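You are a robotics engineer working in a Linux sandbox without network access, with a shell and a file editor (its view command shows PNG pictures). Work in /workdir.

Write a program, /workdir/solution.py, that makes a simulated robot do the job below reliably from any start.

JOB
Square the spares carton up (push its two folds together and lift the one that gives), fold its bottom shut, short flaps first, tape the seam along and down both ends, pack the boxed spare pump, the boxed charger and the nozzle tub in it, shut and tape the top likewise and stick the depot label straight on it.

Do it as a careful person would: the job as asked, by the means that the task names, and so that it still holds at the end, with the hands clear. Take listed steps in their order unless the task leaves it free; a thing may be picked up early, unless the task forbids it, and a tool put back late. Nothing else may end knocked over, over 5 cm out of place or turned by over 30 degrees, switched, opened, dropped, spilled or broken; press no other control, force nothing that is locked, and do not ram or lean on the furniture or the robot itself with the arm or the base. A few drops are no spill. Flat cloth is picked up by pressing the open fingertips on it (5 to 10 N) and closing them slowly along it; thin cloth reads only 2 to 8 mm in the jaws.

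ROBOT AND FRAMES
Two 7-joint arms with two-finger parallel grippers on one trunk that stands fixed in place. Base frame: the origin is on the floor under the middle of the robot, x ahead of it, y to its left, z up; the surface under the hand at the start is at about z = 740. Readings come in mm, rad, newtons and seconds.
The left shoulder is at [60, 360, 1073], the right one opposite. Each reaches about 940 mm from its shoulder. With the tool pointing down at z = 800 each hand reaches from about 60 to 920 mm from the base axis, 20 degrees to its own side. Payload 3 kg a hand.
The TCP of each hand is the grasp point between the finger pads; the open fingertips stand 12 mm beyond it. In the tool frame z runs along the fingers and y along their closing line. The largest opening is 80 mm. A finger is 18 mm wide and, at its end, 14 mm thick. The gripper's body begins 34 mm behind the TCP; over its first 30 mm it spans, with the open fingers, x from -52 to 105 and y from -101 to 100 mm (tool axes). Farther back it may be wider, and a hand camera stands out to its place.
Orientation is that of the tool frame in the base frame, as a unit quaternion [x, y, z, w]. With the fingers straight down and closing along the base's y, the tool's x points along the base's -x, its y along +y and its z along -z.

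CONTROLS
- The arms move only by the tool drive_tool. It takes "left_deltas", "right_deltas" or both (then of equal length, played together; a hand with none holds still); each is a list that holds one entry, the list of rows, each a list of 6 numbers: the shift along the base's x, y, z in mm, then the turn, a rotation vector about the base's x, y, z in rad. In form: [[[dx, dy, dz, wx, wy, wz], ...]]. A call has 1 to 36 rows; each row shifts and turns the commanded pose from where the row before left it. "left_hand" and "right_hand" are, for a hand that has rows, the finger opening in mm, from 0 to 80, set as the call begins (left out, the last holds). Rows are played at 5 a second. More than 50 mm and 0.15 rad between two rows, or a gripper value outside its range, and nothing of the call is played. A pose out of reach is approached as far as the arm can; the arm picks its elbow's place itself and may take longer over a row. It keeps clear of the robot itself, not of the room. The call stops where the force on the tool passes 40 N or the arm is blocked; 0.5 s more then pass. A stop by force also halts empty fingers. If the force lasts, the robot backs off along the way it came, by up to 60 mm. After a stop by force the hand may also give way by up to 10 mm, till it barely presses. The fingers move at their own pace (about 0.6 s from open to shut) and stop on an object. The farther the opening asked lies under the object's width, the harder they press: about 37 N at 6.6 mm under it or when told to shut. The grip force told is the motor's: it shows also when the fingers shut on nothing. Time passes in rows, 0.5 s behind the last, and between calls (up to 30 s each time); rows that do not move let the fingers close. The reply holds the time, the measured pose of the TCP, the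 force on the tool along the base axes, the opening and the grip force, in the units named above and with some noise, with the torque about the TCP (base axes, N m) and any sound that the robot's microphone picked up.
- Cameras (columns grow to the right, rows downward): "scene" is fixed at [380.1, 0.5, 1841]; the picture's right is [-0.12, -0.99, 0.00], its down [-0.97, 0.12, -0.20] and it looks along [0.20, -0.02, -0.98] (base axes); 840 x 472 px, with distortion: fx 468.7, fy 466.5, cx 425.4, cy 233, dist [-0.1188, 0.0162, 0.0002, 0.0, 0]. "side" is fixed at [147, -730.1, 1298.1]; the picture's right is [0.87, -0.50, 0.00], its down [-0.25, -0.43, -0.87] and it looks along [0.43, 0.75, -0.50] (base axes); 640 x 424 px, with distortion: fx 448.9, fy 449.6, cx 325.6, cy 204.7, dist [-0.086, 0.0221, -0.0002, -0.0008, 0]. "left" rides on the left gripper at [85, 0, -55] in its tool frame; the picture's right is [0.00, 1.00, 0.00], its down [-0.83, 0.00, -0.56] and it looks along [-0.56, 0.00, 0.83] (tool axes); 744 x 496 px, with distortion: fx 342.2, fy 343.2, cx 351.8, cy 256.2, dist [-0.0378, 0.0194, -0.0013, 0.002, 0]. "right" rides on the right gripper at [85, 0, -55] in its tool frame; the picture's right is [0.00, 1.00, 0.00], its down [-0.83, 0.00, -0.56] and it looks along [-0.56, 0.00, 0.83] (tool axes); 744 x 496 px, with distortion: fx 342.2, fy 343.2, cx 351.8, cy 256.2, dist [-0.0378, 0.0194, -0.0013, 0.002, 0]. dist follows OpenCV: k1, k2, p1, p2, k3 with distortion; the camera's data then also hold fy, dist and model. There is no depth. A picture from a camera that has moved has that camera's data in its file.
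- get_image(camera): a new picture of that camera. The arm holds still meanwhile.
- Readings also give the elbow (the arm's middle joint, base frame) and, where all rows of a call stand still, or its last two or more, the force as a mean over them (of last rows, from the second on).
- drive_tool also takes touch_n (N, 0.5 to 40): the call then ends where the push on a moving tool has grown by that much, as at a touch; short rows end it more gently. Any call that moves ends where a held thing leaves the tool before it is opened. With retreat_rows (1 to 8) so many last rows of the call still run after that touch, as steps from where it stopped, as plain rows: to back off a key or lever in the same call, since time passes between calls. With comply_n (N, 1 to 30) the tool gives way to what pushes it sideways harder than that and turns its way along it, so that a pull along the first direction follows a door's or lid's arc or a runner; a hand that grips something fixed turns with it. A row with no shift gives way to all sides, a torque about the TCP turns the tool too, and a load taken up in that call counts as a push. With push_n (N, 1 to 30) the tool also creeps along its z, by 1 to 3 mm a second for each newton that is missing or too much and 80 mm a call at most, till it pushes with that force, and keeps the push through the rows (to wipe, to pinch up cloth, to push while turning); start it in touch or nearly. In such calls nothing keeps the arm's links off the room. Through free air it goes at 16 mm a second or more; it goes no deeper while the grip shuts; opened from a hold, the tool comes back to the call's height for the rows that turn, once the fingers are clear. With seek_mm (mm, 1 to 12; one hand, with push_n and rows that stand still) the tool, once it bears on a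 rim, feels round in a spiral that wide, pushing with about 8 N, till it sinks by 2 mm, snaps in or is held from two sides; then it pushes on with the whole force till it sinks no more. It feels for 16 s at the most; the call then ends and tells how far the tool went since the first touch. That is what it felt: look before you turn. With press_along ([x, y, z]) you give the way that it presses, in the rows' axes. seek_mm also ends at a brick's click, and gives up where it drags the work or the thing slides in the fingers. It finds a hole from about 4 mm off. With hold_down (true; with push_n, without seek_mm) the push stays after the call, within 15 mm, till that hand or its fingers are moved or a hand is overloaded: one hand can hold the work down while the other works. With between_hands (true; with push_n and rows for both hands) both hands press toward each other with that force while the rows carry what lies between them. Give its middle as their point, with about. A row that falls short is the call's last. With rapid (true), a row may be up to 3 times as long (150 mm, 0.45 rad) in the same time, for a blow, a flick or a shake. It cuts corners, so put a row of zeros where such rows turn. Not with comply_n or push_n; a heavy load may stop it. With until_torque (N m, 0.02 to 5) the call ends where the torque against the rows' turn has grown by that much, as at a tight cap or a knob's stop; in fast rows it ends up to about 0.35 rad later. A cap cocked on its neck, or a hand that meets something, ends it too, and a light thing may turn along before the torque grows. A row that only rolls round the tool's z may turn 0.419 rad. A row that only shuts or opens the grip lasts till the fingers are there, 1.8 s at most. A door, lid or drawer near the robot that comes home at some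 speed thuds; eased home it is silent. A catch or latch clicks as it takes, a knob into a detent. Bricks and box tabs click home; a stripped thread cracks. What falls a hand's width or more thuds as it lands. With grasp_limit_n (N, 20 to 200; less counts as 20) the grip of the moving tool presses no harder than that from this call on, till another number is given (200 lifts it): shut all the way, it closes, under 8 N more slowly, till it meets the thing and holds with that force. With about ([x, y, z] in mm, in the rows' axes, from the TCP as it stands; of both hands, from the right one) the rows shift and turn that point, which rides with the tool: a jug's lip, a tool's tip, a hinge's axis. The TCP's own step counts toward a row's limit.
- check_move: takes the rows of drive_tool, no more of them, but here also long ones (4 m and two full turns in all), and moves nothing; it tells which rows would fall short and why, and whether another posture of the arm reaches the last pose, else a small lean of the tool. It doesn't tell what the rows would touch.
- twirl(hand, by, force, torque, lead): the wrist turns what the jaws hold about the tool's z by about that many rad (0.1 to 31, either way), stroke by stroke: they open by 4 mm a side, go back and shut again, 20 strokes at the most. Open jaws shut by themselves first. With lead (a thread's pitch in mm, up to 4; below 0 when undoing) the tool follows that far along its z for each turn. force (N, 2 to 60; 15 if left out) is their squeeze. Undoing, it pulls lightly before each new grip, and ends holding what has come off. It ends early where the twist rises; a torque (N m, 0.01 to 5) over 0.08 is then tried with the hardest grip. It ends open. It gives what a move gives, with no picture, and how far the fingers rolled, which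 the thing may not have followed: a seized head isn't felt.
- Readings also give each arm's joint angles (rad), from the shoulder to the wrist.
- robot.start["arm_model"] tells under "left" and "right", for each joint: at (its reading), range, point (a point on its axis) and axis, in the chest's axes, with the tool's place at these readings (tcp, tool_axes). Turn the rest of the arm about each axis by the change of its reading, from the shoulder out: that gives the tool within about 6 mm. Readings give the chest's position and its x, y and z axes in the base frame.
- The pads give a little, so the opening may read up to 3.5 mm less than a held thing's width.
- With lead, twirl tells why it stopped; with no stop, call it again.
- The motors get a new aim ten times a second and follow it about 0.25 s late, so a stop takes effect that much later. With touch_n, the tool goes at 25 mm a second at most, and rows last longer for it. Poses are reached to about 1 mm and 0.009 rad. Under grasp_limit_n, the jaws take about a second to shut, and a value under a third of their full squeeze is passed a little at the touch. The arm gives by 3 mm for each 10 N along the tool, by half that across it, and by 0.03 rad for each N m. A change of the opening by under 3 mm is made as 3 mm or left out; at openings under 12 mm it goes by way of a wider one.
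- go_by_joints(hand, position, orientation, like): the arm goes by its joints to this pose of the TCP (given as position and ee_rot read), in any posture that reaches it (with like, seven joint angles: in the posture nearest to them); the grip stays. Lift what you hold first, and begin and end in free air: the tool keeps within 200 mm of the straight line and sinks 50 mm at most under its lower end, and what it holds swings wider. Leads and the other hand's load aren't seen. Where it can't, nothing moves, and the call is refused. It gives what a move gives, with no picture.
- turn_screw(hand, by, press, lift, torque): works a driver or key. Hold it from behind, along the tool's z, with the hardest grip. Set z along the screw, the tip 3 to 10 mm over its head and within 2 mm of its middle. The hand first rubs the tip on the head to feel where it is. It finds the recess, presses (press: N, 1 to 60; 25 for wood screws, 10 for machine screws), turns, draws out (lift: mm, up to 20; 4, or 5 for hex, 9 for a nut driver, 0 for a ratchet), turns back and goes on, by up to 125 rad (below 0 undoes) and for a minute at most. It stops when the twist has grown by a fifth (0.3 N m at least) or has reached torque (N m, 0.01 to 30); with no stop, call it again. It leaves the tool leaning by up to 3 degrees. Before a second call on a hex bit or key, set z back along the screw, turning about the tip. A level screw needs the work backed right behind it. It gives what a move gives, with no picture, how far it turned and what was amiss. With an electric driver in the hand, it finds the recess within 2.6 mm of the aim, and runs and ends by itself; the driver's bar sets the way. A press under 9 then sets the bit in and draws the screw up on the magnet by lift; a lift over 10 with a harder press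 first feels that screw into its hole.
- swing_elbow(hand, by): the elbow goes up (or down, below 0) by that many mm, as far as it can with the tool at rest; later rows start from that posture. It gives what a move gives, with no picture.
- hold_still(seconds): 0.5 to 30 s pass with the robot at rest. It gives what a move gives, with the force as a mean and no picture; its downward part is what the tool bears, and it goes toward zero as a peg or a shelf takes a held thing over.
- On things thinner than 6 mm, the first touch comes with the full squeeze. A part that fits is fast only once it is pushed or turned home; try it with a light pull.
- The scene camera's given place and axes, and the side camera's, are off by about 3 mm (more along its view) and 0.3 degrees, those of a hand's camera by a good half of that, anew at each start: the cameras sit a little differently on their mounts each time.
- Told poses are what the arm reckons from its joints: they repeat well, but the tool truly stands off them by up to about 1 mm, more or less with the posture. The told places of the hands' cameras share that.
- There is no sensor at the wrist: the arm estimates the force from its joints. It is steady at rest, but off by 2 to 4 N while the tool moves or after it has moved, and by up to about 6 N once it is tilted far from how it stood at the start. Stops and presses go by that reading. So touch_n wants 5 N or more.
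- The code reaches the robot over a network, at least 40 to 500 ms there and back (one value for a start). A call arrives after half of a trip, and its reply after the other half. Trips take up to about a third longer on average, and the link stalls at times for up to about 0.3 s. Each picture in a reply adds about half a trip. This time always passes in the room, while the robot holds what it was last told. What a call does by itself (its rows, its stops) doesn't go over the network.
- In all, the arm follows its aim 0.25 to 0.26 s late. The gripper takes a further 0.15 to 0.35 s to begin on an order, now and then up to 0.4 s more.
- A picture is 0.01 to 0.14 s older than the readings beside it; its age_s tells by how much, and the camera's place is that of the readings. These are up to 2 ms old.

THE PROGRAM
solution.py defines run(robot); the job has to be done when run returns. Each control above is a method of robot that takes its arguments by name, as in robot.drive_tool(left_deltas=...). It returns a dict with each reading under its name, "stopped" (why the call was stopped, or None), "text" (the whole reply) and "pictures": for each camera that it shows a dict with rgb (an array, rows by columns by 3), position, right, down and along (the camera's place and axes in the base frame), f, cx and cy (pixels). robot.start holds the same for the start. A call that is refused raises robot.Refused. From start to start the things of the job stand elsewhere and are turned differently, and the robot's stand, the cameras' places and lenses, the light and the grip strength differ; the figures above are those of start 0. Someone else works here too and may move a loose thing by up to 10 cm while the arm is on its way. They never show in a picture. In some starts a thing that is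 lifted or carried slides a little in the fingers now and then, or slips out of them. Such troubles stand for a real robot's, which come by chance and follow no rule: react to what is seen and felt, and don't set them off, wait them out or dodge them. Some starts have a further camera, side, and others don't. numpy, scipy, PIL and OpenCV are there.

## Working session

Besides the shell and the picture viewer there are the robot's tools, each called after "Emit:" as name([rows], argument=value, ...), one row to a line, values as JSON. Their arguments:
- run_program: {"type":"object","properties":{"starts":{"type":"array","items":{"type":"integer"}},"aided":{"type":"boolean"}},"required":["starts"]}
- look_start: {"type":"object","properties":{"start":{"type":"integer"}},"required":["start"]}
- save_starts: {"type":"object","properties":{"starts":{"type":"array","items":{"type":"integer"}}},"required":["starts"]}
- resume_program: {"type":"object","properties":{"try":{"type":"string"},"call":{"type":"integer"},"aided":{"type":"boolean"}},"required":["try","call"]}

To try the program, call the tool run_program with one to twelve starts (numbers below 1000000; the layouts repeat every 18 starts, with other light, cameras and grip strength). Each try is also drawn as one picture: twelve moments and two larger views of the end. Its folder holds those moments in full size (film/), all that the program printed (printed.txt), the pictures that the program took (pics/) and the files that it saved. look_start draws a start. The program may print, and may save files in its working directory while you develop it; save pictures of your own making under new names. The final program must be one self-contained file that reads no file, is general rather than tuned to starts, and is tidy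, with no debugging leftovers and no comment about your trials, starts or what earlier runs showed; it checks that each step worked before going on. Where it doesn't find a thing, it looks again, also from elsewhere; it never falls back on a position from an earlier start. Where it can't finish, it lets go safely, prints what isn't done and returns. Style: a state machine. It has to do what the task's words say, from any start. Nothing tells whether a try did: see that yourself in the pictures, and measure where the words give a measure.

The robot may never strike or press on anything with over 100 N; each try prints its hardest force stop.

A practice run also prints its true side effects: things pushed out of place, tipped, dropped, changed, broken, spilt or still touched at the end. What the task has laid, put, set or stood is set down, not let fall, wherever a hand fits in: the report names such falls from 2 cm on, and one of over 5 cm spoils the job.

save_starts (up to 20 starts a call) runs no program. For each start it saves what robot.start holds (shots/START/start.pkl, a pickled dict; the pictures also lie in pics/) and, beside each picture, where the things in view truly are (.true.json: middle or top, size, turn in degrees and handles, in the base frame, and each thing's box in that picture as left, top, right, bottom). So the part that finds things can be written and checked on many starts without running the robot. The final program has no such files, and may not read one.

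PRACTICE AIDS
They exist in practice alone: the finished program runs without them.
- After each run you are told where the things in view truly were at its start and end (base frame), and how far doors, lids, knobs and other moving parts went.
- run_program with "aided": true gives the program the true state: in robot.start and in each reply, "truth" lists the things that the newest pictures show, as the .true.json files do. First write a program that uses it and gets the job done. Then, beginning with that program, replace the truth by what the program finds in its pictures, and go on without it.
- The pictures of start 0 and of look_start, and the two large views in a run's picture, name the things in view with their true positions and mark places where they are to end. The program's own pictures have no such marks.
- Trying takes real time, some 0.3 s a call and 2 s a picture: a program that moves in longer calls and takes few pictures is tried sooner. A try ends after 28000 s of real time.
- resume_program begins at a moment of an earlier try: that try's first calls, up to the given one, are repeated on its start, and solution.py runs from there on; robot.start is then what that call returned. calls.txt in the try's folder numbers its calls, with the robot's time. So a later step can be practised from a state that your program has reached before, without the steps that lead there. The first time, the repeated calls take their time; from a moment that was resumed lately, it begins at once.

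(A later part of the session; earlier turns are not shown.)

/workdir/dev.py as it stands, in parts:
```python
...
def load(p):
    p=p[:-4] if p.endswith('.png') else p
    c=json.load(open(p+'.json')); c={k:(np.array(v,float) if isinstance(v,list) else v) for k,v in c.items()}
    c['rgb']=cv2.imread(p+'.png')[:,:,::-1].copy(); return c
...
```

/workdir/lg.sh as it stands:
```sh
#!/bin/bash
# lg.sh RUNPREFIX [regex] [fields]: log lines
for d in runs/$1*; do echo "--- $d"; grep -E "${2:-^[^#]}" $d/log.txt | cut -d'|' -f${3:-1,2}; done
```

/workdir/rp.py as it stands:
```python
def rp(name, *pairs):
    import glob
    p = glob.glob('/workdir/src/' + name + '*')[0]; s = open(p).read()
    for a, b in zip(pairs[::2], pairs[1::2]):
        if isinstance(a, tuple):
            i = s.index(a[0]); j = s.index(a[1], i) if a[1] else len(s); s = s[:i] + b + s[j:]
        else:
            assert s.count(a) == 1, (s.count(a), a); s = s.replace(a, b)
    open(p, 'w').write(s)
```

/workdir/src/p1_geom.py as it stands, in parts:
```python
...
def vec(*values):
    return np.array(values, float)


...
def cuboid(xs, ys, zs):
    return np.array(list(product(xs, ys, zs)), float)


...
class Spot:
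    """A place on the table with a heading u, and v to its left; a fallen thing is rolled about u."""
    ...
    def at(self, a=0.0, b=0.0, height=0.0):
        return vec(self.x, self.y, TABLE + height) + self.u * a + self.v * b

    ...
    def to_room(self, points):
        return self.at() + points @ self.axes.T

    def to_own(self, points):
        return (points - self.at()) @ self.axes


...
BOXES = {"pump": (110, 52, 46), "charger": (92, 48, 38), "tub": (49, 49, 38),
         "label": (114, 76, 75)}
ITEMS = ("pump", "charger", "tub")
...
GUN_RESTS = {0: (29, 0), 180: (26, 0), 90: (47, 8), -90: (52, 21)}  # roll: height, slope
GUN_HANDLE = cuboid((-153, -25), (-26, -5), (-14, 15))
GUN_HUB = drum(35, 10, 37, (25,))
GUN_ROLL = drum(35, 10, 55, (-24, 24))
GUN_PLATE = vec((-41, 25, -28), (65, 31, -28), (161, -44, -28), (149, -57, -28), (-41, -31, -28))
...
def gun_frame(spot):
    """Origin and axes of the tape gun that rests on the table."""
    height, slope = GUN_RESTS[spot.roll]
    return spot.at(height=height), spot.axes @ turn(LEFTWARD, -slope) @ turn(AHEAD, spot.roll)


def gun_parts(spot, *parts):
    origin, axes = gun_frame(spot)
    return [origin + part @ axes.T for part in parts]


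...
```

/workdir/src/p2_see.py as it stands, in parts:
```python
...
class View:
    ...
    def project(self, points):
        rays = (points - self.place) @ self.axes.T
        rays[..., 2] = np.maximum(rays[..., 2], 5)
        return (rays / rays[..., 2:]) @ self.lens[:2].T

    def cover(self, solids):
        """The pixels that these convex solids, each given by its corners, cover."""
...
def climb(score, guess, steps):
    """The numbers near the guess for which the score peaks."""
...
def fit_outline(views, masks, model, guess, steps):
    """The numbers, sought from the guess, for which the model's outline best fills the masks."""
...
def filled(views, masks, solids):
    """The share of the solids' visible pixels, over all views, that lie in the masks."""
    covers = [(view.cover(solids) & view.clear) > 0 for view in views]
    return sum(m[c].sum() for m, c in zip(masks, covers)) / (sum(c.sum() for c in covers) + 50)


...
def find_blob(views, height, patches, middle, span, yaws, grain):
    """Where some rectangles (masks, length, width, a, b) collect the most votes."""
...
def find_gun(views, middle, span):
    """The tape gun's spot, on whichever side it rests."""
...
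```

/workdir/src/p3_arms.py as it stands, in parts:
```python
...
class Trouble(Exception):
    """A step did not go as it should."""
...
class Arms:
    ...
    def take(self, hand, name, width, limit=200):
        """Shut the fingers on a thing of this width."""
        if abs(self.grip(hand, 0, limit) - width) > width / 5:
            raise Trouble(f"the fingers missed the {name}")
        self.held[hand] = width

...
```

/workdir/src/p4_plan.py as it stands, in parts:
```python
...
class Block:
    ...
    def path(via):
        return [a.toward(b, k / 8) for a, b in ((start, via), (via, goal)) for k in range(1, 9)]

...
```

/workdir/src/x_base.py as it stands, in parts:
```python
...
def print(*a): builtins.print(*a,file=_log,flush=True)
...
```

View /workdir/tmp/m.png

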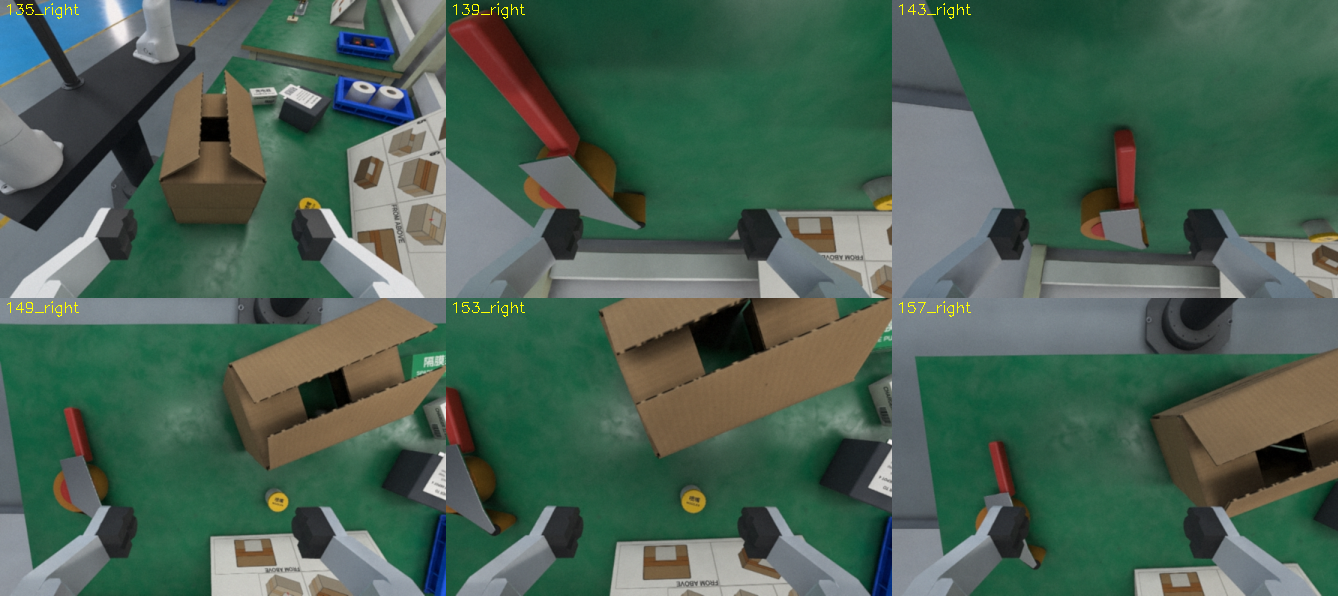

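```bash
cd /workdir && python3 - <<'E'
from rp import rp
rp('p2', ('def find_gun', 'def find_tub'), '''def find_gun(views, middle, span):
    """The tape gun's spot, on whichever side it rests."""
    reds = [view.red for view in views]
    heads = [view.red | view.tape | view.grey for view in views]
    handle, score = find_blob(views, 44, [(reds, 110, 18), (reds, 110, 12), (heads, 60, 80, 124)],
                              middle, span + 220, range(-120, 240, 5), 3)
    if score < 0.4:
        return None
    votes = [[view.votes(mask) for mask in (view.red, view.red | view.tape, view.grey)]
             for view in views]

    def likeness(spot):
        solids, total = gun_parts(spot, GUN_HANDLE, GUN_ROLL, GUN_PLATE), 0
        for view, own in zip(views, votes):
            grip, roll, plate = (view.cover([solid]) for solid in solids)
            if (view.place - solids[2][0]) @ gun_frame(spot)[1][:, 2] > 0:
                plate &= ~roll & ~grip
            total += sum(map(tally, own, (grip & ~roll & ~plate, roll & ~plate, plate)))
        return total

    def fitted(roll):
        offset = gun_parts(replace(handle, roll=roll), GUN_HANDLE)[0].mean(axis=0) - handle.at()
        return Spot(*climb(lambda *place: likeness(Spot(*place, roll)),
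                           (*(handle.at() - offset)[:2], handle.yaw), (6, 6, 3)), roll)

    spot = fitted(0)
    spot = Spot(*fit_outline(views, reds, lambda *place: gun_parts(Spot(*place), GUN_HANDLE, GUN_HUB),
                             (spot.x, spot.y, spot.yaw), (3, 3, 1.5)))
    if filled(views, reds, gun_parts(spot, GUN_HUB)) < 0.75:
        spot = max(map(fitted, GUN_RESTS), key=likeness)
    shares = [filled(views, masks, gun_parts(spot, part))
              for masks, part in ((reds, GUN_HANDLE), (heads, GUN_ROLL))]
    return spot if min(shares) > 0.55 else None


''')
E
cat > tmp/c3.py <<'E'
import sys; sys.path.insert(0,'/workdir'); sys.path.insert(0,'/workdir/tmp')
from t1 import *
for n in (139,143,149,153,157,162,178,182,187):
    v=view('runs/068_start45/pics/%d_right.png'%n); t=time.time(); g=find_gun([v],Spot(650,-560),350)
    print(n,g,'%.1f'%(time.time()-t), g and [round(filled([v],[v.red],gun_parts(g,p)),2) for p in (GUN_HUB,GUN_HANDLE)])
E
python3 tmp/c3.py & python3 tmp/t1.py gun; wait; grep -h "gun(" runs/068_start45/log.txt | sed 's/.*gun(/gun(/' | cut -c1-30 | uniq -c | tail -5
```

```text
139 Spot(x=715.1315942075292, y=-690.5414315307356, yaw=12.118911769811428, roll=180) 3.1 [np.float64(0.13), np.float64(0.72)]
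143 Spot(x=715.7841715973348, y=-687.4960248769696, yaw=14.29256974994735, roll=180) 1.4 [np.float64(0.26), np.float64(0.9)]
149 Spot(x=716.8522637819203, y=-689.2225601265394, yaw=10.01937086584297, roll=180) 3.1 [np.float64(0.0), np.float64(0.66)]
153 Spot(x=711.3553713624473, y=-692.7267359033793, yaw=13.013384527574555, roll=180) 3.7 [np.float64(0.0), np.float64(0.59)]
157 None 3.3 None
162 Spot(x=710.2256203986336, y=-691.5494037319909, yaw=11.05767265869648, roll=180) 1.2 [np.float64(0.0), np.float64(0.67)]
178 None 0.6 None
182 Spot(x=713.452208474316, y=-677.1848518215104, yaw=5.949399287190062, roll=180) 1.1 [np.float64(0.04), np.float64(0.75)]
187 Spot(x=716.5710095010882, y=-676.1197437123743, yaw=0.475649938769686, roll=180) 1.1 [np.float64(0.0), np.float64(0.6)]
0.0 0 ('  0.8  -3.5   0.5', 0) ('  0.4  -2.6   0.2', 0) 4.3s
0.0 1 ('  1.4   3.0   1.0', 0) ('  1.9   1.4   0.7', 0) 4.5s
0.0 2 ('  1.0  -2.3  -0.2', 0) ('  1.4  -2.0   0.3', 0) 2.1s
0.0 3 ('  2.2   1.2   0.9', 0) ('  1.8   0.3   1.2', 0) 1.7s
0.1 4 ('  0.7  -1.6   0.1', 0) ('  1.1  -2.6   0.2', 0) 1.3s
0.0 5 (' -0.5  -1.1   0.4', 0) ('  0.2  -0.7   0.5', 0) 1.2s
0.0 6 (' -0.1  -1.2   0.3', 0) ('  0.2  -1.1   0.8', 0) 1.4s
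0.1 7 ('  0.5  -0.1   0.6', 0) ('  0.7  -1.5   0.4', 0) 1.3s
0.0 8 ('  0.3   0.8   0.2', 0) ('  2.0  -1.1  -0.0', 0) 1.3s
0.0 9 ('  2.4  -2.5   0.8', 0) ('  2.6  -2.9   0.5', 0) 1.6s
0.0 10 (' -0.3   0.6   0.9', 0) ('  1.4   0.9   1.0', 0) 1.5s
0.0 11 ('  1.5  -0.4  -0.0', 0) ('  1.1  -1.0   0.2', 0) 1.4s
0.0 12 ('  1.8  -1.3   0.7', 0) ('  1.1  -1.3   0.5', 0) 1.7s
0.1 13 ('  0.9   0.0  -0.3', 0) ('  0.8   0.8   0.7', 0) 1.3s
0.1 14 (' -1.1  -0.2   0.4', 0) ('  0.1  -1.3   0.2', 0) 1.3s
0.1 15 ('  0.4  -0.0   1.0', 0) ('  2.0  -0.4   0.9', 0) 1.4s
0.0 16 ('  0.9  -0.9   0.7', 0) ('  0.9  -1.2   0.3', 0) 1.6s
0.1 17 ('  2.0   0.5  -0.5', 0) ('  1.2   0.1   0.8', 0) 1.3s
[-0.11828704  0.04884259  0.3599537 ] [1.2881266  1.266181   1.59256788]
      1 gun(715,-671,767) y-7 t175
      1 gun(715,-670,767) y-11 t176
      1 gun(715,-669,767) y-11 t176
      1 gun(715,-667,768) y-11 t175
      1 gun(715,-668,767) y-12 t176
```

```bash
cd /workdir && grep -h "gun(" runs/068_start45/log.txt | sed -E 's/^(#[0-9]+).*gun\(/\1 gun(/' | cut -c1-36 | uniq -f1 | sed -n 1,30p | tr '\n' ';'; cat > tmp/c4.py <<'E'
import sys; sys.path.insert(0,'/workdir'); sys.path.insert(0,'/workdir/tmp')
from t1 import *
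ims=[]
for n in (139,143,149,157):
    v=view('runs/068_start45/pics/%d_right.png'%n); g=Spot(715,-690,12,180)
    im=v.rgb[:,:,::-1].astype(np.uint8).copy(); im[v.red]=im[v.red]//2+np.uint8([100,0,100])
    for s in gun_parts(g,GUN_HANDLE,GUN_ROLL,GUN_PLATE):
        cv2.polylines(im,[cv2.convexHull(v.project(s).astype(np.int32))],True,(0,255,255),1)
    ims.append(im[:, :500])
cv2.imwrite('tmp/m.png',np.vstack([np.hstack(ims[:2]),np.hstack(ims[2:])]))
E
python3 tmp/c4.py
```

```text
#2 gun(648,-566,769) y2 t0;#90 gun(648,-565,769) y3 t0;#92 gun(647,-566,789) y3 t0;#93 gun(703,-661,789) y20 t115;#94 gun(718,-698,767) y20 t176;#95 gun(717,-697,767) y20 t176;#96 gun(717,-696,767) y20 t175;#97 gun(717,-696,767) y20 t176;#98 gun(717,-695,767) y19 t175;#99 gun(717,-695,767) y19 t176;#107 gun(716,-693,767) y15 t176;#110 gun(716,-691,767) y15 t175;#111 gun(716,-692,767) y15 t176;#112 gun(716,-692,767) y14 t176;#114 gun(716,-690,767) y14 t175;#115 gun(716,-691,767) y13 t176;#146 gun(714,-683,767) y4 t176;#149 gun(714,-680,768) y3 t174;#150 gun(714,-680,767) y2 t175;#181 gun(715,-672,767) y-6 t175;#182 gun(714,-673,767) y-6 t176;#184 gun(715,-671,768) y-7 t174;#185 gun(715,-671,767) y-7 t175;#197 gun(715,-670,767) y-11 t176;#198 gun(715,-669,767) y-11 t176;#200 gun(715,-667,768) y-11 t175;#201 gun(715,-668,767) y-12 t176;
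```

View /workdir/tmp/m.png

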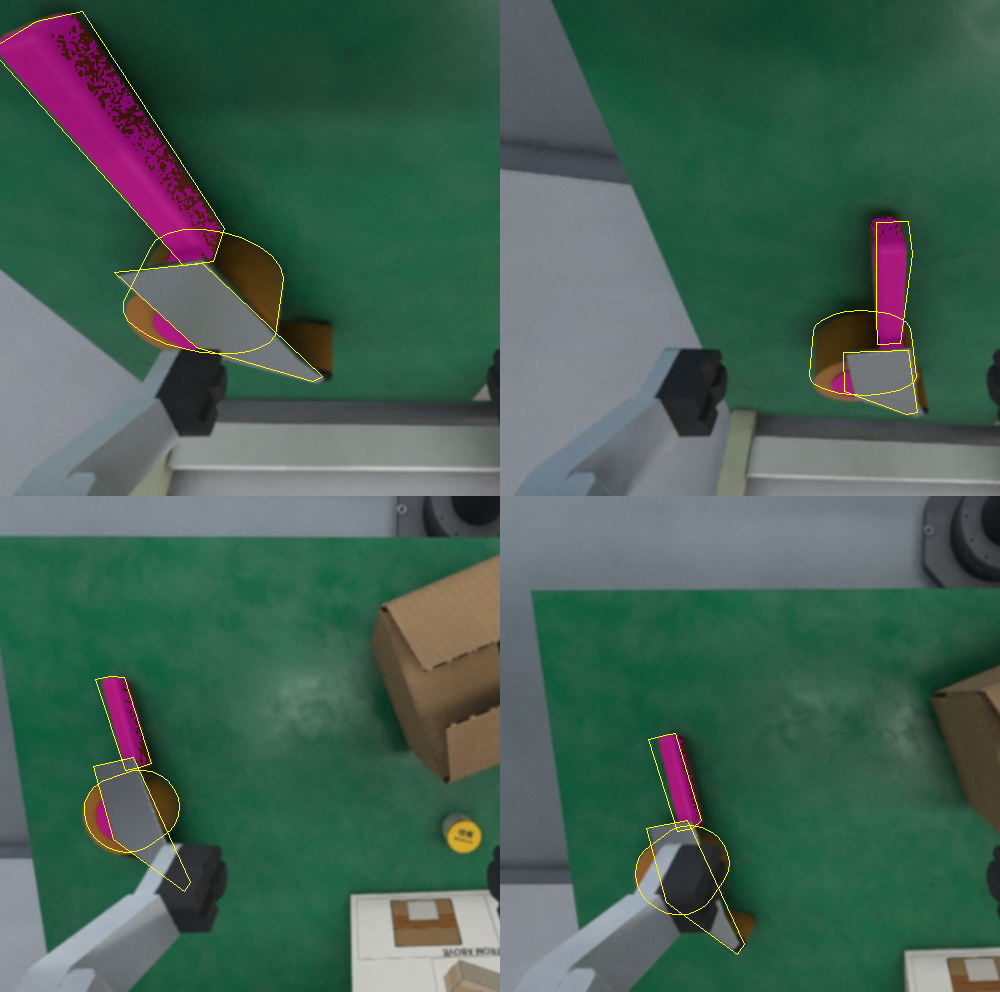

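```bash
cd /workdir && cp -r src tmp/src_bak_068 && python3 - <<'E'
from rp import rp
rp('p1', 'GUN_WIDTH = 22.0\n', '',
 'ITEMS = ("pump", "charger", "tub")\n', 'ITEMS = ("pump", "charger", "tub")\nGRIP_WIDTHS = {"pump": 52, "charger": 48, "tub": 47, "gun": 22}\n')
rp('p2', 'self.red = (redness > 0.45) & (yellowness < 0.3)', 'self.red = (redness > 0.45) & (yellowness < np.maximum(0.3, 0.55 * redness))',
 ('def share_inside', None), '''def find_inside(view, name, carton):
    """An item's spot in the open carton, in the carton's own axes, or None."""
    length, width, height = BOXES[name]
    mask = {"pump": view.green | view.grey, "charger": view.grey, "tub": view.yellow}[name]
    mask = mask & (view.cover([carton.to_room(cuboid((-118, 118), (-83, 83), (height + 7,)))]) > 0)
    spot, score = find_blob([view], height + 7, [([mask], length - 4, width - 4)], carton, 170,
                            carton.yaw + np.arange(0, 180, 5), 2)
    return Spot(*carton.to_own(spot.at())[:2], spot.yaw - carton.yaw) if score > 0 else None

''')
rp('p3', '''class Dropped(Trouble):''', '''class Stopped(Trouble):
    """A move was refused, stopped or fell short."""


class Dropped(Trouble):''',
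 'raise Trouble(f"{control} was refused', 'raise Stopped(f"{control} was refused',
 '''        for hand, width in list(self.held.items()):
            if self.width(hand) < width / 2 or "left the tool" in str(stop):
                del self.held[hand]
                raise Dropped(f"the {hand} hand lost what it held")
        if stop:
            raise Trouble(stop)''', '''        for hand, name in list(self.held.items()):
            if self.width(hand) < GRIP_WIDTHS[name] / 2 or "left the tool" in str(stop):
                del self.held[hand]
                raise Dropped(f"the {name} slipped out of the {hand} hand")
        if stop:
            raise Stopped(stop)''',
 'raise Trouble(f"the {hand} hand fell short', 'raise Stopped(f"the {hand} hand fell short',
 ('    def take(self', '    def pause'), '''    def take(self, hand, name, limit=200):
        """Shut the fingers on a thing."""
        if abs(self.grip(hand, 0, limit) / GRIP_WIDTHS[name] - 1) > 0.25:
            raise Trouble(f"the fingers missed the {name}")
        self.held[hand] = name

''')
E
cat > tmp/c5.py <<'E'
import sys; sys.path.insert(0,'/workdir'); sys.path.insert(0,'/workdir/tmp')
from t1 import *
import pickle,re,os
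fb=find_blob
import t1
def fb2(*a):
    r=fb(*a); print('%.2f'%r[1],end=' '); return r
t1.find_blob=fb2
for d in sorted(glob.glob('runs/06*')):
    if not os.path.exists(d+'/states.pkl'): continue
    S=pickle.load(open(d+'/states.pkl','rb'))
    for i,s in enumerate(S[:-1]):
        if s['name']!='pack': continue
        C=Spot(*s['job']['carton'][1:]); name=[n for n in ITEMS if n in s['job']['things']][0]
        for f in sorted(glob.glob(d+'/pics/*.png')):
            n=int(f.split('/')[-1].split('_')[0])
            if not(s['n']<n<=S[i+1]['n']) or 'scene' in f or 'side' in f: continue
            c=load(f); o=C.to_own(vec(*c['position']))
            if abs(o[0])<15 and abs(o[1]+60)<20:
                v=view(f); print(f[5:],name,end=' ')
                r=[t1.find_inside(v,n,C) for n in ITEMS]; print(*[x and '(%d,%d,%d)'%(x.x,x.y,x.yaw) for x in r])
E
python3 tmp/c5.py
```

```text
061_start37/pics/233_left.png tub 1.00 0.00 0.00 (91,10,90) None None
068_start42/pics/272_left.png tub 1.00 0.00 0.00 (87,10,85) None None
068_start43/pics/222_left.png tub 0.77 0.00 0.00 (91,12,90) None None
068_start43/pics/252_left.png tub 0.78 1.00 0.00 (92,11,90) (-91,16,95) None
068_start44/pics/208_left.png tub 1.00 0.00 0.00 (92,15,90) None None
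068_start44/pics/238_left.png tub 1.00 1.00 0.00 (91,15,90) (-89,17,90) None
068_start47/pics/247_left.png tub 0.98 0.00 0.00 (91,14,90) None None
068_start47/pics/277_left.png tub 0.98 1.00 0.00 (91,15,90) (-89,12,95) None
```

```bash
cd /workdir && sed -i 's/spot.yaw - carton.yaw) if score > 0 else None/spot.yaw - carton.yaw) if score > 0.15 else None/' src/p2_see.py && sed -i "s/for i,s in enumerate(S\[:-1\]):/S.append(dict(n=9999,name=''))\n    for i,s in enumerate(S[:-1]):/" tmp/c5.py && python3 tmp/c5.py | grep -v "left.png"; ./lg.sh 068_start43 '==|TROUBLE|share' | tail -12
```

```text
== 21 place call 242 grip 0.1
== 22 pack call 242 grip 0.1
!TROUBLE pack the carton has moved
== 23 recover call 253 grip 18.9
== 24 place call 268 grip 0.0
== 25 pack call 268 grip 0.0
!TROUBLE pack the carton has moved
== 26 recover call 279 grip 17.4
== 27 place call 294 grip 0.1
== 28 pack call 294 grip 0.1
!TROUBLE pack the carton has moved
== 29 give_up call 305 grip 18.5
```

```bash
cd /workdir && grep -l "== .* take_label" runs/*/log.txt; grep -c "== .* pack" runs/0[456]*/log.txt | grep -v ":0" | tr '\n' ' '; sed -i "s/runs\/06\*/runs\/0[45]*/; s/abs(o\[0\])<15 and abs(o\[1\]+60)<20/abs(o[0])<25 and abs(o[1]+60)<30/" tmp/c5.py; python3 tmp/c5.py | tail
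```

```text
runs/059_start32/log.txt
runs/053_start32/log.txt:3 runs/054_start32/log.txt:1 runs/061_start37/log.txt:3 runs/068_start42/log.txt:6 runs/068_start43/log.txt:6 runs/068_start44/log.txt:6 runs/068_start47/log.txt:6 053_start32/pics/207_left.png tub 0.71 0.00 0.00 (87,18,85) None None
053_start32/pics/236_left.png tub 0.71 0.94 0.00 (87,18,85) (-94,19,90) None
```

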